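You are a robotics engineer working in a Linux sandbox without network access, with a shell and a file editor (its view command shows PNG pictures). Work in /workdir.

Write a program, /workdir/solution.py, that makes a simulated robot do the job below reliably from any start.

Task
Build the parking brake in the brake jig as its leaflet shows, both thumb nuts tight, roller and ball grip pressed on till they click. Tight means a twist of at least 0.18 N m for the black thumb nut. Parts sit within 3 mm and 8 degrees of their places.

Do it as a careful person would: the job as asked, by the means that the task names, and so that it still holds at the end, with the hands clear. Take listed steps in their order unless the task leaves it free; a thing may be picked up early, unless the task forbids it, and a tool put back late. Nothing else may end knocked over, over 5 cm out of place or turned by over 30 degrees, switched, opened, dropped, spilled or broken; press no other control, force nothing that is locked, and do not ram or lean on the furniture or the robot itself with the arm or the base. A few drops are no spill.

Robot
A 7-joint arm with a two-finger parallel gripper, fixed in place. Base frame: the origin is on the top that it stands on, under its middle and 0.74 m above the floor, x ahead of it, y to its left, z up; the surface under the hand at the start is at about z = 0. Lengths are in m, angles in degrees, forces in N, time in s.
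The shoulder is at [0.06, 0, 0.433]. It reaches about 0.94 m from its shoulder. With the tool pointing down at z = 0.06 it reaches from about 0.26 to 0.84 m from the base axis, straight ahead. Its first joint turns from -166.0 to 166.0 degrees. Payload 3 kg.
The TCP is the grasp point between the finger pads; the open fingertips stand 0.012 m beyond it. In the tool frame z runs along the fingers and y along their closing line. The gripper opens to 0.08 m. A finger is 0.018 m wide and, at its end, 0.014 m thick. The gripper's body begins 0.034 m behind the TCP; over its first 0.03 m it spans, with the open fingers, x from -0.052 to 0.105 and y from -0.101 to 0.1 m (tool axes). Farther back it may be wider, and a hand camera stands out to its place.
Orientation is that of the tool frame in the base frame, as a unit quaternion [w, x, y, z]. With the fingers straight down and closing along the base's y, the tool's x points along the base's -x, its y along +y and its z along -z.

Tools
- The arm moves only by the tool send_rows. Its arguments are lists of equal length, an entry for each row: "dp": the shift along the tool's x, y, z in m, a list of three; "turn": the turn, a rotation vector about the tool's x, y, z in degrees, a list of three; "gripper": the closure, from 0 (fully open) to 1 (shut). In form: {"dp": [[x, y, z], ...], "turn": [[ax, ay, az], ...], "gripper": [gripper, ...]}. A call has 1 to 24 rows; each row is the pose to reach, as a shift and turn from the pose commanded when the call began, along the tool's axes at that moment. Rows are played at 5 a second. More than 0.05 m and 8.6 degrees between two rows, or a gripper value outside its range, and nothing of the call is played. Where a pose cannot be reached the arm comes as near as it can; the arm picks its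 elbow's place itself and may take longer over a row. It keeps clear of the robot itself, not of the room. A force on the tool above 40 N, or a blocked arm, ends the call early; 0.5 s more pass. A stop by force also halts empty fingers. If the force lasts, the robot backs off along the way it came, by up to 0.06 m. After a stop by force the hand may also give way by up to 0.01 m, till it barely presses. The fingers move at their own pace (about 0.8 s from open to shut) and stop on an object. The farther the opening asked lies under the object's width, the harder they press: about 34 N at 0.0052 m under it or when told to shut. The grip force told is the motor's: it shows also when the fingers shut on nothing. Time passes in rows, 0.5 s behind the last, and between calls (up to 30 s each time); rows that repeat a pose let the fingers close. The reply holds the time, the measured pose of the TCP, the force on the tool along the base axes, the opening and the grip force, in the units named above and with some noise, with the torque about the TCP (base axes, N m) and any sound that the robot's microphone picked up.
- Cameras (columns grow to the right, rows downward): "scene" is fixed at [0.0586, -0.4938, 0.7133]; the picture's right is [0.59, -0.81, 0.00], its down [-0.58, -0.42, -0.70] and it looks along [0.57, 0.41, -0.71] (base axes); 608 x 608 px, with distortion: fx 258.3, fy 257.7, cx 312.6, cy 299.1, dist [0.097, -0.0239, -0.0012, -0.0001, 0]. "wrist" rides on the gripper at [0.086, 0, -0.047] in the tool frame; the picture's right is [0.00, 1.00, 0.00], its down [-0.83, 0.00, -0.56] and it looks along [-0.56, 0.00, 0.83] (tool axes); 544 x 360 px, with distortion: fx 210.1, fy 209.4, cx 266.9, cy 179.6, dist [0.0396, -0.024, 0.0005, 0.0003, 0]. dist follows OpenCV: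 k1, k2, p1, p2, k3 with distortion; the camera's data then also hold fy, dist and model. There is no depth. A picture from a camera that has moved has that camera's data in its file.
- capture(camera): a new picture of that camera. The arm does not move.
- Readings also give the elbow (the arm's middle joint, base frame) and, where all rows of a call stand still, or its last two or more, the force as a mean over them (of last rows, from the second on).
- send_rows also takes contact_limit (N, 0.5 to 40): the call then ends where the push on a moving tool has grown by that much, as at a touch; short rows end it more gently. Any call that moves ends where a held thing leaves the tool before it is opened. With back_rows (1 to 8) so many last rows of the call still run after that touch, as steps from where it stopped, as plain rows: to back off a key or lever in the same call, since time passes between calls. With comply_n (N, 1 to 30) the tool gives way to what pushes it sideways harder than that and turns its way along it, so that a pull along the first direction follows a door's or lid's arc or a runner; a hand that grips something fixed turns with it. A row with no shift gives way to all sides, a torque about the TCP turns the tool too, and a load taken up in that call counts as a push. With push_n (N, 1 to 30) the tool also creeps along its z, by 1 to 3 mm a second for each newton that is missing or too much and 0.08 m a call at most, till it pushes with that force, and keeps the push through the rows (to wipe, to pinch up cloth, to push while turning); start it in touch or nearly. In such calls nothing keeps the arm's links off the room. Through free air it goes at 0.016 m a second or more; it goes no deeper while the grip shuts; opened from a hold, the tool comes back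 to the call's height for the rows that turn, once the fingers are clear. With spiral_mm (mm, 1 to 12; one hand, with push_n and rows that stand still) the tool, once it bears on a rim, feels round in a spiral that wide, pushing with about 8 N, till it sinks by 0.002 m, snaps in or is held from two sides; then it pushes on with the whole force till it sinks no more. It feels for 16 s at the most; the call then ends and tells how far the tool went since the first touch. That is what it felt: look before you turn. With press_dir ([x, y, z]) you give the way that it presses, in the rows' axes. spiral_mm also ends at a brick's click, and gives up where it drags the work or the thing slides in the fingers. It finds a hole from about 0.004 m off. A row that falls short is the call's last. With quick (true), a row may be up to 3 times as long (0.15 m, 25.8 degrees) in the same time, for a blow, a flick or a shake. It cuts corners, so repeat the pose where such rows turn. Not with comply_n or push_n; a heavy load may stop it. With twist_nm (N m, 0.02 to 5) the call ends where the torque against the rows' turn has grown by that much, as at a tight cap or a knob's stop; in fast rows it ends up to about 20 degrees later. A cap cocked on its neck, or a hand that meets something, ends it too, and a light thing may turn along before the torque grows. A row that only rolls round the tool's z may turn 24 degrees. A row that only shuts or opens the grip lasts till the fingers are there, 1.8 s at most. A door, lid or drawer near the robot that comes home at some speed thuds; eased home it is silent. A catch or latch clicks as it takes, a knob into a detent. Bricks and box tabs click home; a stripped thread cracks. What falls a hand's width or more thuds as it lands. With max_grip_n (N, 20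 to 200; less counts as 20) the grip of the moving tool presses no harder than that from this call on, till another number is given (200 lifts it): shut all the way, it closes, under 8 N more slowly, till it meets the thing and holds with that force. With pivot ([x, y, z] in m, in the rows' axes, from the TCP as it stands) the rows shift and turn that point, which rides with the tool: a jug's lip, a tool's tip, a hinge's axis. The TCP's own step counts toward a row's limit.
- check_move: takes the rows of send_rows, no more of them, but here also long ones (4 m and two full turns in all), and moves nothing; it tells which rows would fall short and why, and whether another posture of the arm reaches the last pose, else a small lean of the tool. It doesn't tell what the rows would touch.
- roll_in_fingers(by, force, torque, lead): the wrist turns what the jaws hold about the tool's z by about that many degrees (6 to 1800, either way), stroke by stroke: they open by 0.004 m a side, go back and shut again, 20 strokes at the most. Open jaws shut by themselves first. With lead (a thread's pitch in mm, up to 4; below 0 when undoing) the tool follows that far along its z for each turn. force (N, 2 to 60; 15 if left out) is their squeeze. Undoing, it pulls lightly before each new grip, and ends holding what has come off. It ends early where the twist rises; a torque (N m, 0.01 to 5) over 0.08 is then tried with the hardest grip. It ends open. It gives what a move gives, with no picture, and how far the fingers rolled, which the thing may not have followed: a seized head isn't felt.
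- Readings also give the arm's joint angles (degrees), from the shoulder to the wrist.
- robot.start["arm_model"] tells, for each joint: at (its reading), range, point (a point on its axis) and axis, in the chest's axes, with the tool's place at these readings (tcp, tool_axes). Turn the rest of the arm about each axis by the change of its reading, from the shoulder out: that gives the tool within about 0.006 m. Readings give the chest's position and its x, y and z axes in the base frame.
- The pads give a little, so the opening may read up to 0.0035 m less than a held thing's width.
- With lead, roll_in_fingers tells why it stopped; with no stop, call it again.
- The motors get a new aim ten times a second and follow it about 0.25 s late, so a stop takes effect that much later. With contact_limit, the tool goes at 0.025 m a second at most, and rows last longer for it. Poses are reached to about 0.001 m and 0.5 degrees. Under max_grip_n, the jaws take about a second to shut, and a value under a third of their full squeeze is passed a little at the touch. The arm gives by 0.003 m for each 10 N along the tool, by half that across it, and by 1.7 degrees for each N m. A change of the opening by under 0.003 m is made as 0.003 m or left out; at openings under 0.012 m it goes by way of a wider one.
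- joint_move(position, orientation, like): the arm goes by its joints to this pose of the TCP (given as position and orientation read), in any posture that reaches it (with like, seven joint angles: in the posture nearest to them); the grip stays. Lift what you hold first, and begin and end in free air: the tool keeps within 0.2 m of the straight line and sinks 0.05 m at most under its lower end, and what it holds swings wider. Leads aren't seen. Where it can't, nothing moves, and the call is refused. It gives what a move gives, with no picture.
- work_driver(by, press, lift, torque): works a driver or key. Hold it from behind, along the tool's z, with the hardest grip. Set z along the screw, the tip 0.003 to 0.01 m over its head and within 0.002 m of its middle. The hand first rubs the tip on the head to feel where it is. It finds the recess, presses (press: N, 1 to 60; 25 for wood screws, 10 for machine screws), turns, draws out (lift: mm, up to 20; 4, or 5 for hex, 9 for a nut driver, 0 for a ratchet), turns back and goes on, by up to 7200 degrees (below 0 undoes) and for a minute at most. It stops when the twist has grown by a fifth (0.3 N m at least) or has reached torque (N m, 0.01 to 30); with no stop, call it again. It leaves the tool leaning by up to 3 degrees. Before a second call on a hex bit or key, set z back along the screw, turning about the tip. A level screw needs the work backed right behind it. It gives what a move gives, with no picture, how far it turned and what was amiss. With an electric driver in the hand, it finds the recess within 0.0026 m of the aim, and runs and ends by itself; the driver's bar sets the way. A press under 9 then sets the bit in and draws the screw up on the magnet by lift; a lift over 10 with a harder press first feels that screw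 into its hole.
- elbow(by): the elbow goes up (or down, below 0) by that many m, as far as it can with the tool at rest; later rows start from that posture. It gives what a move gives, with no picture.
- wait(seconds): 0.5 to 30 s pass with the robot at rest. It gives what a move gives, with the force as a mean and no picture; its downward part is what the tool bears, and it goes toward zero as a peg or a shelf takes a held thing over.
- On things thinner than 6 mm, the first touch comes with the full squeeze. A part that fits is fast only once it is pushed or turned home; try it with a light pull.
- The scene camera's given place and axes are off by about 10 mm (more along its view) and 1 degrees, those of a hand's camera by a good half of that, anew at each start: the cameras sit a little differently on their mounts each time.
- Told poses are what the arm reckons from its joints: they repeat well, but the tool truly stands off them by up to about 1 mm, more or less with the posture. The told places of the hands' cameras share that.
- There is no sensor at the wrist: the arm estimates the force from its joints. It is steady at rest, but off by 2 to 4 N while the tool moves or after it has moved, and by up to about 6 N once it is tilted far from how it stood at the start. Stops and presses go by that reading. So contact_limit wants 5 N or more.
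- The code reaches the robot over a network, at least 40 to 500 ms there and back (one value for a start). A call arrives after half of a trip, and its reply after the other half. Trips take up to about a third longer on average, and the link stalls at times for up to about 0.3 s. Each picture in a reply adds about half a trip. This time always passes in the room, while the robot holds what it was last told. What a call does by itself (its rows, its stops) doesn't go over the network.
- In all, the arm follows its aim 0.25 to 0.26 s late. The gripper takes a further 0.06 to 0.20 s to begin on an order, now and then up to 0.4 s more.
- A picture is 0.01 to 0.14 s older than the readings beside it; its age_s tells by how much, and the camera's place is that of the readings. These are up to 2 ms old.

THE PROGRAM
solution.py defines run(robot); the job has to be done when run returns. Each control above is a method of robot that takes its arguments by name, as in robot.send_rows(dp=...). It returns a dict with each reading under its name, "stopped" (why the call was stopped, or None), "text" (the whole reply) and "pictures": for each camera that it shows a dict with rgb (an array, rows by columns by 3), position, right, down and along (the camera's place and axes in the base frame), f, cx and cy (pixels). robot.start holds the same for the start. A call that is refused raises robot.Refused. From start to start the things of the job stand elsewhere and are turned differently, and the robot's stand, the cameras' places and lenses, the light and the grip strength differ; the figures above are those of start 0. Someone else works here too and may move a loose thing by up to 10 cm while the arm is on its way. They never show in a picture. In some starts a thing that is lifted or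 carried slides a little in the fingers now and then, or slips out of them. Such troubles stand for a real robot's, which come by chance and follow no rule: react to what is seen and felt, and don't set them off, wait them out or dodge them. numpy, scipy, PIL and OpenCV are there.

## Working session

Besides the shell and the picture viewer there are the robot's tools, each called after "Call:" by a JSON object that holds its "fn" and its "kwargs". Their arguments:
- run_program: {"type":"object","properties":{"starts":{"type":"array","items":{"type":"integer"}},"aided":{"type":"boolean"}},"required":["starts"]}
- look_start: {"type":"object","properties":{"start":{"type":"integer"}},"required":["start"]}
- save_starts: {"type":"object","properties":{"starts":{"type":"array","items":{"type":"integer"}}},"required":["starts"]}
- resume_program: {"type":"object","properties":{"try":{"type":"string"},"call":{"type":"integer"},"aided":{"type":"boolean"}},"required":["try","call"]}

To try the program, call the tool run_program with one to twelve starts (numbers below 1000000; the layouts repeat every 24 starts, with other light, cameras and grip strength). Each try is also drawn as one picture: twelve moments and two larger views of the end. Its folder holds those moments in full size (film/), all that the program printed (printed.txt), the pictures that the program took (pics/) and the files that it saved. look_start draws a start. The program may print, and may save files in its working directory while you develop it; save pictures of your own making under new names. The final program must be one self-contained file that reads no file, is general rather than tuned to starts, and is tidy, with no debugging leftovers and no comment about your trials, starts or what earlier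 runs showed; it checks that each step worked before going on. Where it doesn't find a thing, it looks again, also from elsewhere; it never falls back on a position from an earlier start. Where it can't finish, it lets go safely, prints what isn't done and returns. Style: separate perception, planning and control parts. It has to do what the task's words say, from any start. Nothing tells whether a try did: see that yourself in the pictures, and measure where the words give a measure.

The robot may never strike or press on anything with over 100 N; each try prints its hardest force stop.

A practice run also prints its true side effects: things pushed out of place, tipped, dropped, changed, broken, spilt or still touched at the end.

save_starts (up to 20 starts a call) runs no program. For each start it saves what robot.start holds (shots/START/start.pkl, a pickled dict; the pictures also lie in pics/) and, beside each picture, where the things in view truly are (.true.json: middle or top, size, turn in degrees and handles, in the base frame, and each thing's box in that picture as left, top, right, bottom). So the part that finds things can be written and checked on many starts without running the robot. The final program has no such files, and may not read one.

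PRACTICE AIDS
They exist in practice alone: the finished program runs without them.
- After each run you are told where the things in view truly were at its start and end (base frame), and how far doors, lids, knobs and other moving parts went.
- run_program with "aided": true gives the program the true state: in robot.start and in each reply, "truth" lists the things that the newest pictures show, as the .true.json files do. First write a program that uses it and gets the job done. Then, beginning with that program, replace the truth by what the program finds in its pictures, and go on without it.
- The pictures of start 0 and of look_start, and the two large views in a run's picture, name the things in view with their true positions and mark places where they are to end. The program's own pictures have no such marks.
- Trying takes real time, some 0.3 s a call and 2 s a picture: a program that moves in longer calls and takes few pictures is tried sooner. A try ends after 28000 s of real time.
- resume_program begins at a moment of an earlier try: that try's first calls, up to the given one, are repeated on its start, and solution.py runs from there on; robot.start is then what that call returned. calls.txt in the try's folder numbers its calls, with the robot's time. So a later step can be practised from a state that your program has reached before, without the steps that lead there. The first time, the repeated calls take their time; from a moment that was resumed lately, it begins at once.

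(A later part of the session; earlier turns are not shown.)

```bash
cd /workdir && cat src/a_geometry.py src/b1_shapes.py src/b2_seats.py
```

```text
"""Builds the parking brake in the brake jig, as its leaflet shows.

Lengths are in metres (shapes are written in millimetres), angles in degrees, and poses are 4 x 4 matrices.
The file has these parts: geometry, shapes, perception, planning, control and the job itself.
"""
import itertools
from functools import cached_property

import cv2
import numpy as np
from scipy.sparse.csgraph import dijkstra
from scipy.spatial import ConvexHull, cKDTree
from scipy.spatial.transform import Rotation

MM = 1e-3
EX, EY, EZ = np.eye(3)


class Trouble(Exception):
    """A step did not go as planned."""


class Refusal(Trouble):
    """The robot did not make a move."""


# ======================================================================================================================
# Geometry
# ======================================================================================================================

def unit(v):
    v = np.asarray(v, float)
    return v / np.maximum(np.linalg.norm(v, axis=-1, keepdims=True), 1e-12)


def turn(axis, degrees):
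    return Rotation.from_rotvec(np.radians(degrees) * unit(axis)).as_matrix()


def turn_vector(rotation):
    return Rotation.from_matrix(rotation).as_rotvec(degrees=True)


def angle_between(a, b):
    return np.degrees(np.arccos(np.clip(np.dot(unit(a), unit(b)), -1, 1)))


def align(a, b):
    """The smallest rotation that takes direction a to direction b."""
    axis = np.cross(a, b)
    if np.linalg.norm(axis) < 1e-9:
        axis = np.cross(a, EX if abs(unit(a)[0]) < 0.9 else EY)
    return turn(axis, angle_between(a, b))


def pose(position=(0, 0, 0), rotation=np.eye(3)):
    result = np.eye(4)
    result[:3, :3], result[:3, 3] = rotation, position
    return result


def flat_pose(x, y, z, yaw=0.0):
    return pose((x, y, z), turn(EZ, yaw))


def yaw_of(frame):
    return np.degrees(np.arctan2(frame[1, 0], frame[0, 0]))


def inverse(frame):
    return pose(-frame[:3, :3].T @ frame[:3, 3], frame[:3, :3].T)


def apply(frame, points):
    return np.asarray(points) @ frame[:3, :3].T + frame[:3, 3]


def shifted(frames, by):
    frames = np.array(frames, float)
    frames[..., :3, 3] += by
    return frames


def nudged(frame, step, centre):
    """The frame after a shift step[:3] and a turn step[3:] (radians) about centre."""
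    rotation = Rotation.from_rotvec(step[3:]).as_matrix()
    return pose(centre + step[:3] + rotation @ (frame[:3, 3] - centre), rotation @ frame[:3, :3])


def blend(a, b, share):
    rotation = Rotation.from_rotvec(turn_vector(b[:3, :3] @ a[:3, :3].T) * share, degrees=True).as_matrix()
    return pose(a[:3, 3] + share * (b[:3, 3] - a[:3, 3]), rotation @ a[:3, :3])


def apart(a, b):
    """Distance and angle between two poses."""
    return np.linalg.norm(a[:3, 3] - b[:3, 3]), np.linalg.norm(turn_vector(b[:3, :3] @ a[:3, :3].T))


class Grid:
    """Cubic cells that fill a box."""

    def __init__(self, low, high, cell):
        self.low, self.cell = low.astype(np.float32), np.float32(cell)
        self.points = np.stack(np.meshgrid(*[np.arange(a, b, cell) for a, b in zip(low, high)], indexing='ij'), -1)
        self.shape = self.points.shape[:3]

    def cells(self, points):
        """Indices of the cells nearest to the points."""
        return tuple(np.clip(((points[..., k] - self.low[k]) / self.cell + 0.5).astype(np.int32), 0, self.shape[k] - 1)
                     for k in range(3))


class Solid:
    """A convex solid, the hull of some points (mm). A bore only lends its rims to the outline of its body."""

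    def __init__(self, points, material, bore=False):
        hull = ConvexHull(np.asarray(points, float) * MM)
        self.material, self.bore = material, bore
        self.corners = hull.points[hull.vertices]
        self.planes = np.unique(np.round(hull.equations, 7), axis=0)
        self.triangles = hull.points[hull.simplices]
        self.centre = (self.corners.min(0) + self.corners.max(0)) / 2
        self.radius = np.linalg.norm(self.corners - self.centre, axis=1).max()
        self.large = self.radius > 0.1
        face, side = np.nonzero(hull.neighbors > np.arange(len(hull.neighbors))[:, None])
        normals = np.stack([hull.equations[face, :3], hull.equations[hull.neighbors[face, side], :3]], 1)
        ends = np.stack([self.triangles[face, (side + 1) % 3], self.triangles[face, (side + 2) % 3]], 1)
        bent = np.sum(normals[:, 0] * normals[:, 1], 1) < 0.99999
        self.edge_ends, self.edge_normals = ends[bent], normals[bent]

    def distance(self, points):
        """Negative inside; outside, never more than the true distance."""
        return (points @ self.planes[:, :3].T + self.planes[:, 3]).max(-1)

    def blocks(self, points, rays):
        """Which of the rays from the points pass through the solid."""
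        outside = points @ self.planes[:, :3].T + self.planes[:, 3] + 0.1 * MM
        rate = rays @ self.planes[:, :3].T
        cross = -outside / np.where(np.abs(rate) < 1e-12, 1e-12, rate)
        return np.maximum(np.where(rate < 0, cross, 0).max(1), 0) < np.where(rate >= 0, cross, 1).min(1)

    def surface(self, spacing):
        """Points all over the solid, about spacing apart; of a large solid, along its edges only."""
        if self.large:
            spacing = self.radius / 25
            return np.vstack([np.linspace(a, b, 2 + int(np.linalg.norm(b - a) / spacing)) for a, b in self.edge_ends])
        points = [self.corners]
        for a, b, c in self.triangles:
            steps = int(np.ceil(max(np.linalg.norm(b - a), np.linalg.norm(c - a), np.linalg.norm(c - b)) / spacing))
            i, j = np.triu_indices(steps + 1)
            points.append(a + np.outer(i, b - a) / steps + np.outer(j - i, c - a) / steps)
        points = np.vstack(points)
        return points[np.unique(np.floor(points / spacing), axis=0, return_index=True)[1]]


def ring(x, y, z, radius):
    sides = 16 if radius < 2.5 or radius > 30 else 24 if radius < 7 else 36
    angles = np.arange(sides) * 2 * np.pi / sides
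    radius *= 1 + (np.pi / sides) ** 2 / 3
    return np.c_[x + radius * np.cos(angles), y + radius * np.sin(angles), np.full(sides, z)]


def slab(discs, bottom, top, material):
    """An upright plate whose outline is the hull of discs (x, y, radius)."""
    return Solid(np.vstack([ring(x, y, z, radius) for x, y, radius in discs for z in (bottom, top)]), material)


def pin(x, y, radius, bottom, top, material, taper=0.0, tip=0.0):
    """An upright cylinder whose radius shrinks by taper over the last tip of its length."""
    rings = [(bottom, radius), (top - tip, radius), (top, radius - taper)]
    return Solid(np.vstack([ring(x, y, z, r) for z, r in rings]), material)


def bore(x, y, radius, bottom, top, material):
    return Solid(np.vstack([ring(x, y, z, radius) for z in (bottom, top)]), material, bore=True)


def box(xs, ys, zs, material=None):
    return Solid(list(itertools.product(xs, ys, zs)), material)


def sphere(z, radius, material):
    angles = np.radians(np.arange(-84, 85, 12))
    rings = [ring(0, 0, z + radius * np.sin(a), radius * np.cos(a) * 1.002) for a in angles]
    return Solid(np.vstack(rings), material)


class Body:
    """A rigid thing made of solids, with samples of its edges (for sight) and of its surface (for clearance). The
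    steep faces of a shiny one mirror the bench, and so don't show."""

    def __init__(self, solids, edge_step=1.2 * MM, surface_step=2.5 * MM, shiny=False):
        self.solids, self.shiny = [solid for solid in solids if not solid.bore], shiny
        self.corners = np.vstack([solid.corners for solid in self.solids])
        self.centre = (self.corners.min(0) + self.corners.max(0)) / 2
        self.radius = np.linalg.norm(self.corners - self.centre, axis=1).max()
        self.solid_centres = np.array([solid.centre for solid in self.solids])
        self.solid_radii = np.array([solid.radius for solid in self.solids])
        self.surface = np.vstack([solid.surface(surface_step) for solid in self.solids])
        samples = [self._edge_samples(solid, edge_step) for solid in solids]
        self.edge_points, self.edge_tangents, self.edge_normals, self.edge_lengths = map(np.concatenate, zip(*samples))
        self.edge_solid = np.concatenate([np.full(len(s[0]), k) for k, s in enumerate(samples)])
        self.edge_is_rim = np.array([solid.bore for solid in solids])[self.edge_solid]
        self.edge_material = np.array([solid.material or '' for solid in solids])[self.edge_solid]
        self.edge_is_sharp = np.sum(self.edge_normals[:, 0] * self.edge_normals[:, 1], 1) < 0.65

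    def _edge_samples(self, solid, step):
        along = solid.edge_ends[:, 1] - solid.edge_ends[:, 0]
        lengths = np.linalg.norm(along, axis=1)
        counts = np.maximum(1, np.round(lengths / step)).astype(int)
        edge = np.repeat(np.arange(len(counts)), counts)
        share = (np.concatenate([np.arange(n) for n in counts]) + 0.5) / counts[edge]
        points, normals = solid.edge_ends[edge, 0] + share[:, None] * along[edge], solid.edge_normals[edge]
        keep = np.ones(len(points), bool)
        if solid.bore:
            keep = np.abs(normals[:, :, 2]).max(1) > 0.99
        else:
            lean = 0.05 * MM * unit(normals[:, 0] - normals[:, 1])
            for other in self.solids:
                if other is not solid:
                    covered = [other.distance(points + sign * lean) < 0 for sign in (1, -1)]
                    keep &= ~(covered[0] | covered[1]) if other.material == solid.material else ~(
                        covered[0] & covered[1])
        return points[keep], unit(along)[edge][keep], normals[keep], (lengths / counts)[edge][keep]

    def distance(self, points):
        return np.min([solid.distance(points) for solid in self.solids], axis=0)

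    def may_block(self, points, eye):
        rays = eye - points
        share = np.clip(np.sum((self.centre - points) * rays, 1) / np.sum(rays * rays, 1), 0, 1)
        return np.linalg.norm(points + share[:, None] * rays - self.centre, axis=1).min() < self.radius

    def blocks(self, points, eye):
        """Which of the points the body hides from the eye."""
        rays = eye - points
        offsets = self.solid_centres[:, None] - points
        share = np.clip(np.sum(offsets * rays, 2) / np.sum(rays * rays, 1), 0, 1)
        near = np.linalg.norm(share[..., None] * rays - offsets, axis=2) < self.solid_radii[:, None]
        hidden = np.zeros(len(points), bool)
        for solid, rows in zip(self.solids, near):
            if rows.any():
                hidden[rows] |= solid.blocks(points[rows], rays[rows])
        return hidden

    def outline(self, eye, up, most):
        """Every so-manieth of the edge samples that show from the eye, which of them lie on the silhouette, the way
        out across them, and the stride."""
        facing = np.einsum('nij,nj->ni', self.edge_normals, eye - self.edge_points) > 0
        cap_shows = np.any(facing & (np.abs(self.edge_normals[:, :, 2]) > 0.99), axis=1)
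        dull = self.shiny & facing & (self.edge_normals @ up < 0.4) & (np.abs(self.edge_tangents @ up) < 0.7)[:, None]
        facing &= ~dull
        contour = (facing[:, 0] != facing[:, 1]) & ~self.edge_is_rim
        index = np.flatnonzero(np.where(self.edge_is_rim, cap_shows, contour | (facing.all(1) & self.edge_is_sharp)))
        stride = 1 + len(index) // most
        index = index[::stride]
        index = index[~self.blocks(self.edge_points[index], eye)]
        points, contour, dull, rim = self.edge_points[index], contour[index], dull[index], self.edge_is_rim[index]
        outward = np.sum(self.edge_normals[index] * (dull | ~dull.any(1, keepdims=True))[..., None], 1)
        outward[rim] *= (-1, -1, 0)
        across = unit(np.cross(points - eye, self.edge_tangents[index]))
        beside = points + 1 * MM * across * np.sign(np.sum(across * outward, 1))[:, None]
        if len(self.solids) > 1 and self.radius < 0.1:
            contour &= dull.any(1) | ~self.blocks(2 * beside - eye, eye)
        return index, contour, outward, stride


# ======================================================================================================================
# Shapes (mm). A part's z is up when it is built in; the jig's x runs along its label and its y towards the leaflet.
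# ======================================================================================================================

STUD_PITCH, LINK_PITCH = 56, 46.6
JIG_PLATE = box((-97.7, 97.7), (-86.7, 86.7), (0, 14), 'green')
JIG = Body(
    [JIG_PLATE, box((-70.4, 0.3), (-71.3, -58.5), (13.9, 14.15), 'grey')]
    + [pin(x, y, 4.9, 14, 23.2, 'grey', 1.65, 3.3) for x, y in
       ((-26.3, -1.7), (-8, -14.5), (2, 24.5), (36, -14.5), (67.5, 5))]
    + [pin(x, y, 4.05, 14, 33.4, 'grey', 1.55, 3.1) for x, y in
       ((-72.05, 40.75), (-54.35, 61.9), (44.5, -54.5), (71.6, -49.75))]
    + [pin(x, y, 8.1, 14, 25, 'grey') for x, y in ((-80.8, 66.2), (60.5, -65.8))]
    + [pin(x, y, 5.1, 14, 14.8, 'black') for x in (-89, 89) for y in (-78, 78)], edge_step=1.6 * MM)

BOARD_PLATE = box((-94.5, 94.5), (-114.5, 114.5), (0, 10), 'wood')
FIRST_BOARD = Body(
    [BOARD_PLATE] + [box((x - 4, x + 4), (y - 16, y + 16), (10, 18), 'wood') for x, y in
                     ((-63.5, 88), (36, 88), (-49.5, 23), (8, 23))]
    + [pin(66, y, r, 10, top, 'grey') for y in (-32, -87) for r, top in ((6, 18), (3, 23))], edge_step=3 * MM)
SECOND_BOARD = Body(
    [BOARD_PLATE] + [box((x - 4, x + 4), ys, (10, 18), 'wood') for x in (16, 44) for ys in ((-42.5, 12), (-108, -76))]
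    + [pin(x, y, r, 10, top, 'grey') for x, y, foot in
       ((-65, 88, 6), (-5, 88, 6), (62, 85, 6), (-68, 28, 9), (-67.5, -33, 6), (-67.5, -89, 6))
       for r, top in ((foot, 18), (3, 23))], edge_step=3 * MM)
LEAFLET = Body([Solid([(x, y, z) for x in (-210, 210) for y, z in ((0, 0), (0, 3), (150, 265), (193, 0))], 'grey')],
               edge_step=5 * MM, surface_step=0.02)

# The bench's fixtures and the wall, in the jig's frame, and the robot's own stand, in the base frame.
FIXTURES = Body([box((250, 668), (142, 520), (0, 104)), box((-547, -333), (158, 432), (0, 14)),
                 box((-550, -326), (171, 206), (0, 212)), box((-528, -352), (206, 375), (0, 105)),
                 box((-900, -600), (-100, 520), (0, 270)),
                 box((468, 700), (-112, 132), (0, 30)), box((490, 700), (-112, 132), (0, 95)),
                 box((-900, 900), (515, 600), (0, 1500))], edge_step=0.5, surface_step=0.04)
STAND = Body([box((-200, 151), (-133, 219), (72, 104)), pin(0, 0, 130, 0, 72, None), pin(-140, 205, 45, 104, 1200, None),
              pin(60, 0, 78, 104, 250, None, 20, 90), box((-90, 60), (-95, 95), (104, 200)),
              pin(60, 0, 62, 250, 520, None)], edge_step=0.5, surface_step=0.02)

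# The hand, in the tool frame. The finger is the one on the +y side, shut.
PALM = Body([Solid([(sx * x, sy * y, z) for sx in (-1, 1) for sy in (-1, 1)
                    for x, y, z in ((19, 94, -34), (22, 102, -42), (24, 104, -78), (32, 100, -105), (32, 45, -126))], None),
             box((-52, 30), (-18, 18), (-110, -46)),
             Solid([(x, y, z) for y in (-16, 16) for x, z in
                    ((72, -66), (99, -50), (116, -72), (90, -90), (30, -110), (30, -95))], None)],
            edge_step=0.05, surface_step=9 * MM)
FINGER = Body([box((-9, 9), (0, 14.5), (-6, 12)),
               Solid([(sx * x, y, z) for sx in (-1, 1) for x, y, z in
                      ((9, 0, -6), (9, 15, -3), (10.5, 26, -24), (10.5, 26, -36), (10.5, 2, -36))], None)],
              edge_step=1.2 * MM, surface_step=4 * MM)
CAMERA = pose((0.0857, 0, -0.0477), turn(EY, -34.2) @ turn(EZ, 90))
DOWN = np.diag([-1.0, 1.0, -1.0])


def fingers(tool, gap):
    return [(FINGER, tool @ flat_pose(0, side * gap / 2, 0, 90 - 90 * side)) for side in (1, -1)]


def bores(xs, radius, top, material):
    return [bore(x, 0, radius, 0, top, material) for x in xs]


MOUNT = Body([slab([(0, 0, 14), (STUD_PITCH, 0, 14)], 0, 7.6, 'black'), box((30.1, 61.9), (0, 49.9), (0, 7.6), 'black'),
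              box((30.1, 61.9), (14.2, 49.9), (7.6, 33.5), 'black')]
             + [pin(x, 0, 3.9, 7.6, 36, 'black') for x in (0, STUD_PITCH)]
             + [pin(x, 0, 3.95, 36, 49.8, 'grey', 0.9, 3) for x in (0, STUD_PITCH)])
BUSH = Body([pin(0, 0, 10, 0, 3, 'orange'), pin(0, 0, 5.9, 3, 13.6, 'orange')] + bores([0], 4.1, 13.6, 'orange'))
LEVER = Body([pin(0, 0, 12, 0, 9.8, 'blue'), slab([(28, 0, 9), (-95, 0, 9)], 0, 9.8, 'blue'),
              pin(28, 0, 2.5, 9.8, 20.5, 'grey', 0.5, 1), pin(-95, 0, 3.55, 9.8, 24, 'grey', 0.5, 1)]
             + bores([0], 6.35, 9.8, 'blue'))
SHOE_ARM = Body([pin(0, 0, 12, 0, 9.8, 'grey'), slab([(0, 0, 9), (72, 0, 9)], 0, 9.8, 'grey'),
                 pin(40, 0, 2.5, 9.8, 20.5, 'grey', 0.5, 1), pin(72, 0, 4.9, 9.8, 46, 'grey', 0.5, 1)]
                + bores([0], 6.35, 9.8, 'grey'), shiny=True)
LINK = Body([slab([(0, 0, 8), (LINK_PITCH, 0, 8)], 0, 6.8, 'orange')] + bores([0, LINK_PITCH], 3.3, 6.8, 'orange'))
COLLAR = Body([pin(0, 0, 8.9, 0, 10.7, 'grey')] + bores([0], 4.1, 10.7, 'grey'))
COVER = Body([slab([(0, 0, 13), (STUD_PITCH, 0, 13), (STUD_PITCH / 2, -18, 11)], 0, 5.7, 'grey')]
             + bores([0, STUD_PITCH], 4.3, 5.7, 'grey'), shiny=True)
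NUT = Body([pin(0, 0, 12.8, 6, 15.3, 'black'), pin(0, 0, 7.8, 0, 6, 'black')] + bores([0], 4.2, 15.3, 'black'))
ROLLER = Body([pin(0, 0, 11, 0, 45.5, 'black')])
BALL = Body([sphere(21.1, 15.7, 'red'), pin(0, 0, 9, 0, 12, 'red')])


class Kind:
    """A sort of part: its body, its main colour, how it mostly rests, and points within it and on its skin."""

    def __init__(self, name, body, material, rest=np.eye(3), round_=False, flips=()):
        self.name, self.body, self.material, self.rest, self.round = name, body, material, rest, round_
        self.flips = [np.eye(4)] + [nudged(np.eye(4), np.r_[0, 0, 0, np.pi * axis], body.centre) for axis in flips]
        self.grid = Grid(body.corners.min(0) - 4 * MM, body.corners.max(0) + 5 * MM, 1 * MM)
        self.skin = body.surface[::1 + len(body.surface) // 60]
        points = np.random.default_rng(0).permutation(self.grid.points.reshape(-1, 3))[:8000]
        depth = np.min([solid.distance(points) for solid in body.solids if solid.material == material], axis=0)
        self.inside = points[np.abs(depth + 1.5 * MM) < 0.9 * MM][:80]

    @cached_property
    def distances(self):
        return np.stack([self.body.distance(layer) for layer in self.grid.points]).astype(np.float32)

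    def likenesses(self, frame):
        """The poses in which the part is just as it is in this one."""
        frames = frame @ np.array(self.flips)
        if not self.round:
            return frames
        return np.array([frame @ flat_pose(0, 0, 0, np.degrees(np.arctan2(frame[2, 1], frame[2, 0])) + spin)
                         for frame in frames for spin in range(0, 360, 15)])

    def likeness_near(self, frame, other):
        """The likeness of a pose that is turned least from another pose."""
        frame = min(self.likenesses(frame), key=lambda likeness: apart(likeness, other)[1])
        return pose(frame[:3, 3], align(other[:3, 2], frame[:3, 2]) @ other[:3, :3]) if self.round else frame


class Furnishing:
    """A sort of thing that stands level, with points just inside and just outside of its main colour."""
    round = False

    def __init__(self, name, body, material, probes):
        self.name, self.body, self.material, (self.inside, self.outside) = name, body, material, probes


def frame_of_points(xs, ys, z, inset):
    """Points along a rectangle, drawn in by inset (mm)."""
    xs, ys = (np.linspace(low + inset, high - inset, 9) for low, high in (xs, ys))
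    return np.array([(x, y, z) for x in xs for y in ys if x in xs[[0, -1]] or y in ys[[0, -1]]]) * MM


def plate_probes(half_x, half_y, top, blanks=()):
    xs, ys = (-half_x, half_x), (-half_y, half_y)
    return (np.vstack([frame_of_points(xs, ys, top, inset) for inset in (5, 22)]),
            np.vstack([frame_of_points(xs, ys, top, -7), np.reshape(blanks, (-1, 3)) * MM]))


def leaflet_probes():
    def border(inset):
        sides = [(side * (210 - inset), 0.492 * up, 0.87 * up) for side in (-1, 1) for up in range(10, 130, 15)]
        return np.array(sides + [(x, 0.7 * inset, max(0, 1.2 * inset)) for x in range(-200, 201, 20)]) * MM
    return np.vstack([border(6), border(20)]), border(-12)


ON_ITS_SIDE = turn(EY, 90)
KINDS = {kind.name: kind for kind in (
    Furnishing('jig', JIG, 'green', plate_probes(97.7, 86.7, 14, [(x, -65, 14) for x in range(-67, 0, 6)])),
    Furnishing('first board', FIRST_BOARD, 'wood', plate_probes(94.5, 114.5, 10)),
    Furnishing('second board', SECOND_BOARD, 'wood', plate_probes(94.5, 114.5, 10)),
    Furnishing('leaflet', LEAFLET, 'grey', leaflet_probes()),
    Kind('mount', MOUNT, 'black'), Kind('bush', BUSH, 'orange', round_=True), Kind('lever', LEVER, 'blue'),
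    Kind('shoe arm', SHOE_ARM, 'grey'), Kind('link', LINK, 'orange', flips=(EX, EY, EZ)),
    Kind('collar', COLLAR, 'grey', round_=True, flips=(EY,)), Kind('cover', COVER, 'grey', flips=(EY,)),
    Kind('thumb nut', NUT, 'black', round_=True),
    Kind('roller', ROLLER, 'black', ON_ITS_SIDE, True), Kind('ball grip', BALL, 'red', ON_ITS_SIDE, True))}


# ======================================================================================================================
# The leaflet
# ======================================================================================================================

class Seat:
    """One step of the leaflet. place() tells where its part goes, from where the parts before it really sit. The part
    meets its pins at entry above that, and the tool may lean by so much as it puts the part there."""

    def __init__(self, name, place, entry, lean=25):
        self.name, self.place, self.entry, self.lean, self.part = name, place, entry * MM, lean, None
        self.wrist_cost = 1.0 if name == 'thumb nut' else 0.0

    @property
    def pose(self):
        return self.place()


def point_on(thing, x, y, z):
    return apply(thing.pose, np.array([x, y, z]) * MM)


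def level_pose(origin, towards):
    return flat_pose(*origin, np.degrees(np.arctan2(*(towards - origin)[1::-1])))


def leaflet_steps(jig):
    """The seats in the leaflet's order."""
    def on(bearer, x, height):
        return lambda: bearer.part.pose @ flat_pose(x * MM, 0, height * MM)

    def between_guides(stud, guides, yaw):
        return lambda: level_pose(point_on(mount.part, stud, 0, 11), point_on(jig, *guides, 0)) @ flat_pose(0, 0, 0, yaw)

    def across_pins():
        first, second = point_on(lever.part, 28, 0, 10), point_on(shoe_arm.part, 40, 0, 10)
        return level_pose((first + second) / 2, second) @ flat_pose(-LINK_PITCH / 2 * MM, 0, 0)

    def on_both_studs(name, height, lean=25):
        return [Seat(name, on(mount, stud, height), 50 - height, lean) for stud in (0, STUD_PITCH)]

    mount = Seat('mount', lambda: jig.pose @ flat_pose(-8 * MM, 5 * MM, 14 * MM), 9.2)
    lever = Seat('lever', between_guides(0, (-63.2, 51.3), 180), 39)
    shoe_arm = Seat('shoe arm', between_guides(STUD_PITCH, (58.05, -52.1), 0), 39)
    return [mount, *on_both_studs('bush', 8), lever, shoe_arm, Seat('link', across_pins, 10.5),
            *on_both_studs('collar', 22), Seat('cover', on(mount, 0, 33), 17), *on_both_studs('thumb nut', 39, 6),
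            Seat('roller', on(shoe_arm, 72, 10), 36, 12), Seat('ball grip', on(lever, -95, 10), 14, 12)]
```

```bash
cd /workdir && cat src/c1_views.py src/c2_search.py
```

```text
# ======================================================================================================================
# Perception: pictures, colours and edges
# ======================================================================================================================

def ramp(value, none, full):
    return np.clip((value - none) / (full - none), 0, 1)


def bench_colour(rgb):
    """The colour of the blue-grey bench, against which all other colours are judged."""
    pixels = cv2.GaussianBlur(rgb.astype(np.float32), (0, 0), 1.5)[::2, ::2].reshape(-1, 3) + 4
    blueness = np.log(pixels[:, 2] / pixels[:, 0])
    plain = (np.abs(np.log(pixels[:, 1] ** 2 / (pixels[:, 0] * pixels[:, 2]))) < 0.25) & (pixels[:, 1] > 35)
    counts, edges = np.histogram(blueness[plain], 120, (-0.3, 0.9))
    counts = np.convolve(counts, np.ones(5), 'same')
    bluest = np.flatnonzero(counts > 0.25 * counts.max())[-1]
    peak = edges[max(0, bluest - 8) + counts[max(0, bluest - 8):].argmax()]
    return np.median(pixels[plain & (np.abs(blueness - peak) < 0.04)], 0)


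# How much a pixel looks like each material, from its blueness, greenness and lightness (logarithms; bench = 0).
MATERIALS = {
    'bench': lambda b, g, v: ramp(np.abs(b), 0.16, 0.08) * ramp(np.abs(g), 0.12, 0.06),
    'wood': lambda b, g, v: ramp(np.abs(b + 0.7), 0.3, 0.16) * ramp(np.abs(g - 0.05), 0.14, 0.08),
    'green': lambda b, g, v: ramp(g, 0.07, 0.15) * ramp(np.abs(b + 0.13), 0.4, 0.25),
    'blue': lambda b, g, v: ramp(b, 0.15, 0.4) * ramp(g, 0.25, 0.1),
    'red': lambda b, g, v: ramp(g - 0.1 * b, -0.03, -0.15) * ramp(b, -0.4, -0.7),
    'orange': lambda b, g, v: ramp(b, -0.9, -1.2) * ramp(g - 0.1 * b, -0.15, -0.03),
    'black': lambda b, g, v: ramp(np.abs(b + 0.25) - 0.4 * ramp(v, -0.8, -1.7), 0.24, 0.13)
    * ramp(g - 0.2 * ramp(v, -1.6, -2.6), 0.13, 0.06) * ramp(v, 0.3, -0.2),
    'grey': lambda b, g, v: ramp(np.abs(b + 0.29), 0.23, 0.13) * ramp(np.abs(g), 0.12, 0.06) * ramp(v, -1.1, -0.7)}


class View:
    """One picture with its camera."""

    def __init__(self, picture, bench, mounting=np.eye(4)):
        self.rgb, self.bench = picture['rgb'], bench
        axes = Rotation.from_matrix(np.c_[picture['right'], picture['down'], picture['along']]).as_matrix()
        self.told = pose(picture['position'], axes)
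        self.pose, self.tool = self.told @ mounting, self.told @ inverse(CAMERA)
        self.focal = np.array([picture['f'], picture['fy']])
        self.centre = np.array([picture['cx'], picture['cy']]) - 0.5
        self.distortion = np.array(picture['dist'], float)
        self.image = cv2.GaussianBlur(self.rgb.astype(np.float32), (0, 0), 0.6)
        self.hand = []
        self._likeness = {}

    @property
    def eye(self):
        return self.pose[:3, 3]

    def likeness(self, material):
        if material not in self._likeness:
            logs = np.log((self.image + 4) / self.bench.astype(np.float32))
            blueness, greenness = logs[..., 2] - logs[..., 0], logs[..., 1] - (logs[..., 0] + logs[..., 2]) / 2
            self._likeness[material] = MATERIALS[material](blueness, greenness, logs.mean(2)).astype(np.float32)
        return self._likeness[material]

    def project(self, points):
        """Pixels of points, and which of them lie inside the picture."""
        local = apply(inverse(self.pose), points)
        flat = local[..., :2] / np.maximum(local[..., 2:], 5 * MM)
        x, y = flat[..., 0], flat[..., 1]
        k1, k2, p1, p2, k3 = self.distortion
        r2 = np.minimum(x * x + y * y, 3.0)
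        bent = flat * (1 + r2 * (k1 + r2 * (k2 + r2 * k3)))[..., None]
        bent += np.stack([2 * p1 * x * y + p2 * (r2 + 2 * x * x), p1 * (r2 + 2 * y * y) + 2 * p2 * x * y], -1)
        pixels = bent * self.focal + self.centre
        size = np.array(self.rgb.shape[1::-1])
        return pixels, (local[..., 2] > 0.02) & np.all((pixels > 3) & (pixels < size - 4), -1)

    def pixel_rates(self, points):
        """How the pixels of points move with them (n x 2 x 3)."""
        local = apply(inverse(self.pose), points)
        rates = self.pose[:3, :2].T[None] - (local[:, :2] / local[:, 2:])[:, :, None] * self.pose[:3, 2]
        return rates * (self.focal / local[:, 2:])[:, :, None]

    def sees(self, points, others=()):
        """Which points lie in the picture and are hidden neither by the fingers nor by the other things."""
        shown = self.project(points)[1]
        for body, frame in itertools.chain(self.hand, others):
            back = inverse(frame)
            if shown.any() and body.may_block(apply(back, points), apply(back, self.eye)):
                shown[shown] = ~body.blocks(apply(back, points[shown]), apply(back, self.eye))
        return shown


def sample(image, pixels):
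    """Image values at a grid of pixels."""
    return cv2.remap(image, pixels.astype(np.float32), None, cv2.INTER_LINEAR, borderMode=cv2.BORDER_REPLICATE)


class Outline:
    """The edges that a body shows in one view, to be matched with the picture's edges."""

    def __init__(self, view, body, frame, others=(), most=400):
        index, contour, outward, stride = body.outline(apply(inverse(frame), view.eye), frame[2, :3], most)
        shown = view.sees(apply(frame, body.edge_points[index]), others)
        self.shown = body.edge_lengths[index] @ shown / body.edge_lengths[index].sum()
        self.view, self.contour, self.outward, index = view, contour[shown], outward[shown], index[shown]
        self.points, self.tangents = body.edge_points[index], body.edge_tangents[index]
        self.materials, self.rim = body.edge_material[index], body.edge_is_rim[index]
        self.lengths = body.edge_lengths[index] * stride

    def match(self, frame, reach):
        """Per sample: its place, its pixel rate across the edge, the offset to the edge seen, a weight, its length."""
        if not len(self.points):
            return np.zeros((0, 3)), np.zeros((0, 3)), np.zeros(0), np.zeros(0), np.zeros(0)
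        view, points = self.view, apply(frame, self.points)
        pixels, rates = view.project(points)[0], view.pixel_rates(points)
        along = np.einsum('nij,nj->ni', rates, self.tangents @ frame[:3, :3].T)
        lengths, along = np.linalg.norm(along, axis=1) * self.lengths, unit(along)
        across = np.c_[along[:, 1], -along[:, 0]]
        across *= np.where(np.einsum('ni,nij,nj->n', across, rates, self.outward @ frame[:3, :3].T) < 0, -1, 1)[:, None]
        steps = np.arange(-np.ceil(5 * reach) - 4, np.ceil(5 * reach) + 7) * 0.5
        grid = pixels[:, None] + steps[:, None] * across[:, None]
        colours = sample(view.image, grid + 0.6 * along[:, None]) + sample(view.image, grid - 0.6 * along[:, None])
        contrast = np.linalg.norm(colours[:, 2:] - colours[:, :-2], axis=2)[:, 2:-4] * (50 / view.bench[1])
        likeness = np.zeros(grid.shape[:2], np.float32)
        for material in set(self.materials):
            rows = self.materials == material
            likeness[rows] = sample(view.likeness(material), grid[rows])
        inside, outside, steps = likeness[:, :-8], likeness[:, 8:], steps[3:-5]
        fits = np.where(self.contour[:, None], inside * (1 - 0.7 * outside), 0.35 * np.maximum(inside, outside)) + 0.02
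        before, middle, after = contrast[:, :-2], contrast[:, 1:-1], contrast[:, 2:]
        strength = ((middle > before) & (middle >= after)) * fits[:, 1:-1] * middle ** 2 / (middle ** 2 + 7 ** 2)
        best = np.arange(len(points)), (strength * np.exp(-0.5 * (steps[1:-1] / reach) ** 2)).argmax(1)
        bend = np.minimum(before[best] - 2 * middle[best] + after[best], -1e-6)
        offsets = steps[1:-1][best[1]] + np.clip(0.25 * (before[best] - after[best]) / bend, -0.3, 0.3)
        weights = lengths * strength[best] / (1 + (offsets / (0.8 * reach)) ** 2)
        return points, np.einsum('ni,nij->nj', across, rates), offsets, weights, lengths


def motion_rates(points, rates, centre):
    """How the samples' offsets change with a shift of their body and its turn about centre."""
    return np.c_[rates, np.cross(points - centre, rates)]


class Fit:
    """The rigid motion that lays the edges of a group of (body, pose) on the pictures' edges.

    slack tells how far the group may shift along the axes and turn about them (m, radians), and play how far each
    view may be off sideways. Outlines may also swell by a fraction of a pixel, so that a thing's apparent size doesn't
    count for more than it can. share is the part of the edges that the pictures bear out, and shown the number
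    of whole outlines that this rests on."""

    def __init__(self, group, views, others=(), slack=(0.01,) * 3 + (0.4,) * 3, reaches=(3, 2, 2, 1.5, 1, 1),
                 axes=np.eye(3), centre=None, play=0.7 * MM, most=300):
        self.group, self.views, self.others, self.most = group, views, list(others), most
        self.centre = apply(group[0][1], group[0][0].centre) if centre is None else centre
        basis = np.eye(7 + 2 * len(views))
        basis[:3, :3] = basis[3:6, 3:6] = axes
        self.stiffness = basis @ np.diag(1 / np.square([*slack, 0.15] + [play, play] * len(views))) @ basis.T
        self.motion, self.moved, self.outlines, self.drawn_at = np.eye(4), np.zeros(len(basis)), [], None
        for reach in reaches:
            self._step(reach)
        self.pose = self.motion @ group[0][1]
        sums = sum((np.array([weights.sum(), lengths @ np.where(outline.contour, 1, 0.35), outline.shown / len(group)])
                    for _, outline, (*_, weights, lengths) in self._matches(1.2)), np.zeros(3))
        self.share, self.shown = sums[0] / max(sums[1], 1e-9), sums[2]

    def _matches(self, reach):
        now = self.motion @ pose(self.centre)
        if self.drawn_at is None or apart(now, self.drawn_at)[0] > 2 * MM or apart(now, self.drawn_at)[1] > 2:
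            things, self.drawn_at = [(body, self.motion @ frame) for body, frame in self.group], now
            self.outlines = [[Outline(view, *thing, things[:k] + things[k + 1:] + self.others, self.most)
                              for k, thing in enumerate(things)] for view in self.views]
        for k, view in enumerate(self.views):
            own = slice(7 + 2 * k, 9 + 2 * k)
            motion = shifted(self.motion, view.pose[:3, :2] @ self.moved[own])
            for outline, (_, frame) in zip(self.outlines[k], self.group):
                yield own, outline, outline.match(motion @ frame, reach)

    def _step(self, reach):
        centre = apply(self.motion, self.centre)
        normal, pull = self.stiffness.copy(), -self.stiffness @ self.moved
        for own, outline, (points, rates, offsets, weights, _) in self._matches(reach):
            jacobian = np.zeros((len(points), len(pull)))
            jacobian[:, :7] = np.c_[motion_rates(points, rates, centre), outline.contour | outline.rim]
            jacobian[:, own] = rates @ outline.view.pose[:3, :2]
            normal += jacobian.T @ (jacobian * weights[:, None]) / reach
            pull += jacobian.T @ (weights * (offsets - jacobian[:, 6] * self.moved[6])) / reach
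        step = np.linalg.solve(normal, pull)
        self.motion, self.moved = nudged(self.motion, step[:6], centre), self.moved + step


def calibrate(views, jig, mounting, reaches):
    """The jig's pose and the true seat of the hand camera (as a change of its told pose), from views of the jig."""
    count, moved = len(views), np.zeros(12 + 6 * len(views))
    for reach in reaches:
        play = np.array([0.3 * MM] * 3 + [0.0005] * 3) * (1 if reach < 1.6 else 3 * reach)
        slack = np.r_[[0.008] * 3, [0.02] * 3, 0.02, 0.02, 0.5 * MM, 0.001, 0.001, 0.2, np.tile(play, count)]
        normal, pull = np.diag(slack ** -2), -moved * slack ** -2
        for k, view in enumerate(views):
            own = slice(12 + 6 * k, 18 + 6 * k)
            view.pose = nudged(view.told @ mounting, moved[own], jig[:3, 3])
            points, rates, offsets, weights, _ = Outline(view, JIG, jig).match(jig, reach)
            jacobian = np.zeros((len(points), len(moved)))
            jacobian[:, :6] = -motion_rates(points, rates, view.eye) @ np.kron(np.eye(2), view.pose[:3, :3])
            jacobian[:, 6:12] = motion_rates(points, rates, jig[:3, 3])
            jacobian[:, own] = -jacobian[:, 6:12]
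            normal += jacobian.T @ (jacobian * weights[:, None])
            pull += jacobian.T @ (weights * offsets)
        step = np.linalg.solve(normal, pull)
        moved += step
        mounting, jig = mounting @ nudged(np.eye(4), step[:6], np.zeros(3)), nudged(jig, step[6:12], jig[:3, 3])
    for view in views:
        view.pose = view.told @ mounting
    return jig, mounting


# ======================================================================================================================
# Perception: finding things
# ======================================================================================================================

FLAT_SLACK = (0.01, 0.01, 1e-6, 1e-6, 1e-6, 0.1)


def near_things(things, point, reach):
    return [(body, frame) for body, frame in things
            if np.linalg.norm(apply(frame, body.centre) - point) < body.radius + reach]


def open_pixels(view, things):
    """A mask of the pixels that none of the solids (solid, pose) covers."""
    mask = np.ones(view.rgb.shape[:2], np.uint8)
    for solid, frame in things + [(solid, frame) for body, frame in view.hand for solid in body.solids]:
        corners = apply(frame, solid.surface(0) if solid.large else solid.corners)
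        corners = corners[(corners - view.eye) @ view.pose[:3, 2] > 0.02]
        if len(corners) > 2:
            hull = cv2.convexHull(np.round(view.project(corners)[0]).astype(np.int32))
            cv2.fillConvexPoly(mask, hull, 0)
            cv2.polylines(mask, [hull], True, 0, 2)
    return mask


class Evidence:
    """From 0 to 1: how well several views agree that points lie in something of one material."""

    def __init__(self, views, material, known=()):
        alike = [(solid, frame) for body, frame in known for solid in body.solids
                 if solid.material in (material, None) or body is LEAFLET]
        self.layers = [(view, np.dstack([np.log(0.1 + 0.9 * view.likeness(material)), np.ones(view.rgb.shape[:2])])
                        .astype(np.float32) * open_pixels(view, alike)[..., None]) for view in views]

    def __call__(self, points):
        total = np.zeros(points.shape[:-1] + (2,), np.float32)
        for view, layer in self.layers:
            pixels, shown = view.project(points)
            total += shown[..., None] * sample(layer, pixels)
        return np.exp(total[..., 0] / np.maximum(total[..., 1], 1)) * (total[..., 1] > min(2, len(self.layers)) - 0.5)


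class Volume(Grid):
    """The evidence for a material in the cells round a place, and the room that known things take up there."""
    HEIGHT = 0.085

    def __init__(self, views, material, known, middle, half, cell):
        super().__init__(np.r_[middle[:2] - half, -1.5 * cell], np.r_[middle[:2] + half, self.HEIGHT], cell)
        self.depth = self.points[..., 2].copy()
        for body, frame in known:
            for solid in body.solids:
                corners = (apply(frame, solid.corners) - self.low) / cell
                cells = tuple(slice(max(0, int(low) - 2), max(0, int(high) + 4))
                              for low, high in zip(corners.min(0), corners.max(0)))
                self.depth[cells] = np.minimum(self.depth[cells], solid.distance(apply(inverse(frame), self.points[cells])))
        self.evidence = Evidence(views, material)(self.points.reshape(self.shape[0], -1, 3)).reshape(self.shape)
        self.evidence[self.depth < 0] = -0.3
        self.tops = np.where(self.depth < cell, self.points[..., 2] - np.maximum(self.depth, 0), 0).max(2)

    def clearance(self, points):
        """How far sets of points are above what could bear them."""
        return (points[..., 2] - self.tops[self.cells(points)[:2]]).min(-1)

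    def rays(self, views, count, steps=7):
        """For some pixels that show the material, points along their rays where the other views allow it."""
        points, rays = self.points[(self.evidence > 0.55) & (self.depth > 1.5 * MM)], [np.zeros((0, steps, 3))]
        for view in views if len(points) else ():
            pixels, ranges = view.project(points)[0], np.linalg.norm(points - view.eye, axis=1)
            bins = np.floor(pixels / (1.3 * self.cell * view.focal / ranges.mean())) @ (1, 1e4)
            order = np.lexsort((ranges, bins))
            _, first, sizes = np.unique(bins[order], return_index=True, return_counts=True)
            rays.append(points[order[first[:, None] + (np.outer(sizes - 1, np.linspace(0, 1, steps)) + 0.5).astype(int)]])
        rays = np.concatenate(rays)
        return rays[np.random.default_rng(1).permutation(len(rays))[:count]]


def placed(points, centres, rotations):
    return centres[:, None] + points @ rotations.transpose(0, 2, 1)


def climb(kind, rate, centres, rotations, spread, rounds, brood):
    """Better and better poses, bred from the best of those given; the best distinct ones with their rates."""
    random, marks = np.random.default_rng(1), np.eye(3)[2:] if kind.round else np.eye(3)[::2]
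    for count in range(rounds):
        rates = np.concatenate([rate(centres[k:k + 1000], rotations[k:k + 1000]) for k in range(0, len(centres), 1000)])
        traits = np.c_[centres / 0.01, (marks @ rotations.transpose(0, 2, 1)).reshape(len(rates), -1) / 0.5]
        best, rest = [], np.argsort(-rates)[:2000]
        while len(rest) and len(best) < max(6, 40 * 0.7 ** count):
            best.append(rest[0])
            rest = rest[np.linalg.norm(traits[rest] - traits[rest[0]], axis=1) > 1]
        if count == rounds - 1:
            return [(rates[k], pose(centres[k] - rotations[k] @ kind.body.centre, rotations[k])) for k in best]
        parents = np.resize(best, brood)
        steps = random.normal(size=(brood, 6)) * spread * 0.75 ** count
        steps[:len(best)] = 0
        centres = centres[parents] + steps[:, :3]
        rotations = Rotation.from_rotvec(steps[:, 3:]).as_matrix() @ rotations[parents]


def find_flat(kind, views, known, frame, xs, ys, yaws, tries=1500):
    """A thing that stands level in a region of the frame's plane, with its score."""
    def rate(centres, rotations):
        inside, outside = (evidence(placed(probes - kind.body.centre, centres, rotations)).mean(1)
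                           for probes in (kind.inside, kind.outside))
        return inside - outside

    evidence = Evidence(views, kind.material, known)
    x, y, yaw = np.random.default_rng(1).uniform(*np.transpose([xs, ys, yaws]), (tries, 3)).T
    rotations = frame[:3, :3] @ Rotation.from_rotvec(np.outer(yaw, EZ), degrees=True).as_matrix()
    centres = apply(frame, np.c_[x, y, 0 * x]) + rotations @ kind.body.centre
    return climb(kind, rate, centres, rotations, (0.012, 0.012, 0, 0, 0, 0.08), 8, 300)[0]


def find_seeds(kind, views, known, frame, xs, ys, count):
    """The likeliest places of a part in a region of the frame's plane, with their scores."""
    cell = max(2 * MM, np.sqrt(np.ptp(xs) * np.ptp(ys) / 40000))
    grid = np.stack(np.meshgrid(np.arange(*xs, cell), np.arange(*ys, cell)), -1)
    points = np.stack([apply(frame, np.dstack([grid, np.full(grid.shape[:2], z * MM)])) for z in (5, 12, 20, 28, 36)])
    levels = Evidence(views, kind.material, known)(points.reshape(-1, grid.shape[1], 3)) ** 2
    size, seeds = min(kind.body.radius / 2.2, 0.014) / cell, []
    levels = np.stack([cv2.GaussianBlur(level, (0, 0), size) - 0.7 * cv2.GaussianBlur(level, (0, 0), 3 * size)
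                       for level in levels.reshape(points.shape[:3])])
    levels[:, STAND.distance(points[0] * (1, 1, 0) + 0.09 * EZ) < 0] = 0
    while len(seeds) < count and levels.max() > 0.06:
        seeds.append((levels.max(), points[np.unravel_index(levels.argmax(), levels.shape)]))
        levels[:, np.linalg.norm(points[0, ..., :2] - seeds[-1][1][:2], axis=2) < 0.8 * kind.body.radius + 0.006] = 0
    return seeds


def best_views(views, known, point, count):
    """Views that show the point from close by and from directions well apart."""
    around = point + 0.012 * np.array([EX, -EX, EY, -EY, EZ])
    large = [(body, frame) for body, frame in known if body in (STAND, FIXTURES, LEAFLET)]
    rest, chosen = [view for view in views if view.sees(around, large).all()], []
    while rest and len(chosen) < count:
        chosen.append(min(rest, key=lambda view: np.linalg.norm(view.eye - point) * (
            1 + ramp(angle_between(point - view.eye, view.pose[:3, 2]), 30, 60)
            + sum(ramp(angle_between(view.eye - point, other.eye - point), 25, 0) for other in chosen))))
        rest.remove(chosen[-1])
    return chosen


class Sighting:
    """A part's pose fitted to the edges. Its worth is mostly the fit's share, and a little its being a usual pose."""

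    def __init__(self, kind, frame, views, known, level=False):
        centre = apply(frame, kind.body.centre)
        if level:
            frame = nudged(frame, np.r_[0, 0, 0, np.radians(turn_vector(align(frame[:3, 2], EZ)))], centre)
        fit = Fit([(kind.body, frame)], views, near_things(known, centre, 0.1),
                  (0.005,) * 3 + ((1e-6, 1e-6, 0.2) if level else (0.2,) * 3), most=200)
        sunk = -apply(fit.pose, kind.body.corners)[:, 2].min()
        self.pose = fit.pose
        self.worth = fit.share * min(1, fit.shown) * ramp(sunk, 8 * MM, 2 * MM) * (1.07 if level else 1)


def settle(kind, frame, views, known):
    """A free fit of a part and, if it lies nearly level, a level one."""
    free = Sighting(kind, frame, views, known)
    nearly_level = angle_between(free.pose[:3, 2], EZ) * kind.body.radius < 0.5
    return [free, Sighting(kind, free.pose, views, known, True)] if nearly_level else [free]


class PoseSearch:
    """Finds the pose of a part round a seed: first one that lies within what the views show of its colour and covers
    that, then one that fits the edges as well."""

    def __init__(self, kind, views, known, seed):
        self.kind, self.known, self.seed, self.random = kind, known, seed, np.random.default_rng(1)
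        self.views, radius = best_views(views, known, seed, 5), kind.body.radius
        self.volume = Volume(self.views, kind.material, near_things(known, seed, 2 * radius + 0.02), seed,
                             1.8 * radius + 0.008, np.clip(radius / 18, 1.2 * MM, 2.2 * MM))
        self.rays = self.volume.rays(self.views, 200)

    def fill(self, centres, rotations):
        kind, volume = self.kind, self.volume
        inside, skin = (placed(probes - kind.body.centre, centres, rotations) for probes in (kind.inside, kind.skin))
        lean = np.abs(np.arccos(np.clip(rotations[:, 2, 2], -1, 1)) - np.arccos(kind.rest[2, 2]))
        return (volume.evidence[volume.cells(inside)].mean(1) - 0.1 * ramp(volume.clearance(skin), 1 * MM, 8 * MM)
                - 0.06 * ramp(lean, 0, 0.8))

    def rate(self, centres, rotations):
        local = (self.rays.reshape(-1, 3) - centres[:, None]).astype(np.float32) @ rotations.astype(np.float32)
        misses = self.kind.distances[self.kind.grid.cells(local + self.kind.body.centre.astype(np.float32))]
        cover = ramp(misses.reshape(len(centres), len(self.rays), -1).min(2), 3 * MM, 0).mean(1)
        return (self.fill(centres, rotations) + cover) / 2

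    def rough_poses(self, leans, tries):
        """Good poses with their rates, bred from ones that lean from the part's rest by about so many radians."""
        kind, volume, random = self.kind, self.volume, self.random
        odds = np.maximum(volume.evidence, 0.01) ** 4 * (np.linalg.norm(volume.points - self.seed, axis=-1) < 0.02)
        anchors = volume.points.reshape(-1, 3)[random.choice(odds.size, tries, p=odds.ravel() / odds.sum())]
        spins = Rotation.from_rotvec(np.outer(random.uniform(0, 2 * np.pi, tries), EZ))
        tilts = Rotation.from_rotvec(random.normal(size=(tries, 3)) * np.resize(leans, tries)[:, None])
        rotations = (spins * tilts).as_matrix() @ kind.rest
        starts = kind.inside[random.integers(len(kind.inside), size=tries)] - kind.body.centre
        centres = anchors - np.einsum('nij,nj->ni', rotations, starts)
        kept, swing = np.argsort(-self.fill(centres, rotations))[:tries // 8], min(0.25, 0.004 / kind.body.radius + 0.06)
        spread = (0.003,) * 3 + (min(swing, max(leans)),) * 2 + (swing,)
        return climb(kind, self.rate, centres[kept], rotations[kept], spread, 9, tries // 30)

    def judged(self, frame):
        sightings = settle(self.kind, frame, self.views[:4], self.known)
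        for sighting in sightings:
            where = apply(sighting.pose, self.kind.body.centre)[None], sighting.pose[None, :3, :3]
            sighting.score = sighting.worth * self.fill(*where)[0]
            sighting.merit = sighting.worth * max(0, self.rate(*where)[0]) ** 2
        return sightings

    def best(self, *guesses):
        """The best sighting, or None. Poses that are likely already can be given as guesses."""
        if len(self.views) < 2 or len(self.rays) < 20:
            return None
        found = self.rough_poses([0], 6000)[:2] + self.rough_poses([0.1, 0.3, 1.5], 24000)
        good = [frame for rate, frame in found if rate >= max(rate for rate, _ in found) - 0.12]
        sightings = [sighting for frame in good + list(guesses) for sighting in self.judged(frame)]
        for _ in range(6):
            best = max(sightings, key=lambda sighting: sighting.merit)
            step = self.random.normal(size=6) * ((1.5 * MM,) * 3 + (min(0.2, 0.003 / self.kind.body.radius + 0.06),) * 3)
            if best.worth > 0.1:
                sightings += self.judged(nudged(best.pose, step, apply(best.pose, self.kind.body.centre)))
        return max(sightings, key=lambda sighting: sighting.merit)

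    def confirm(self, frame):
        """The sighting of a part that is likely to be in this pose still, or None."""
        if len(self.views) > 1 and len(self.rays) >= 20:
            sighting = max(self.judged(frame), key=lambda sighting: sighting.merit)
            if sighting.score > 0.45 and sighting.merit > 0.35 and apart(sighting.pose, frame)[0] < 2 * MM:
                return sighting
        return self.best(frame)
```

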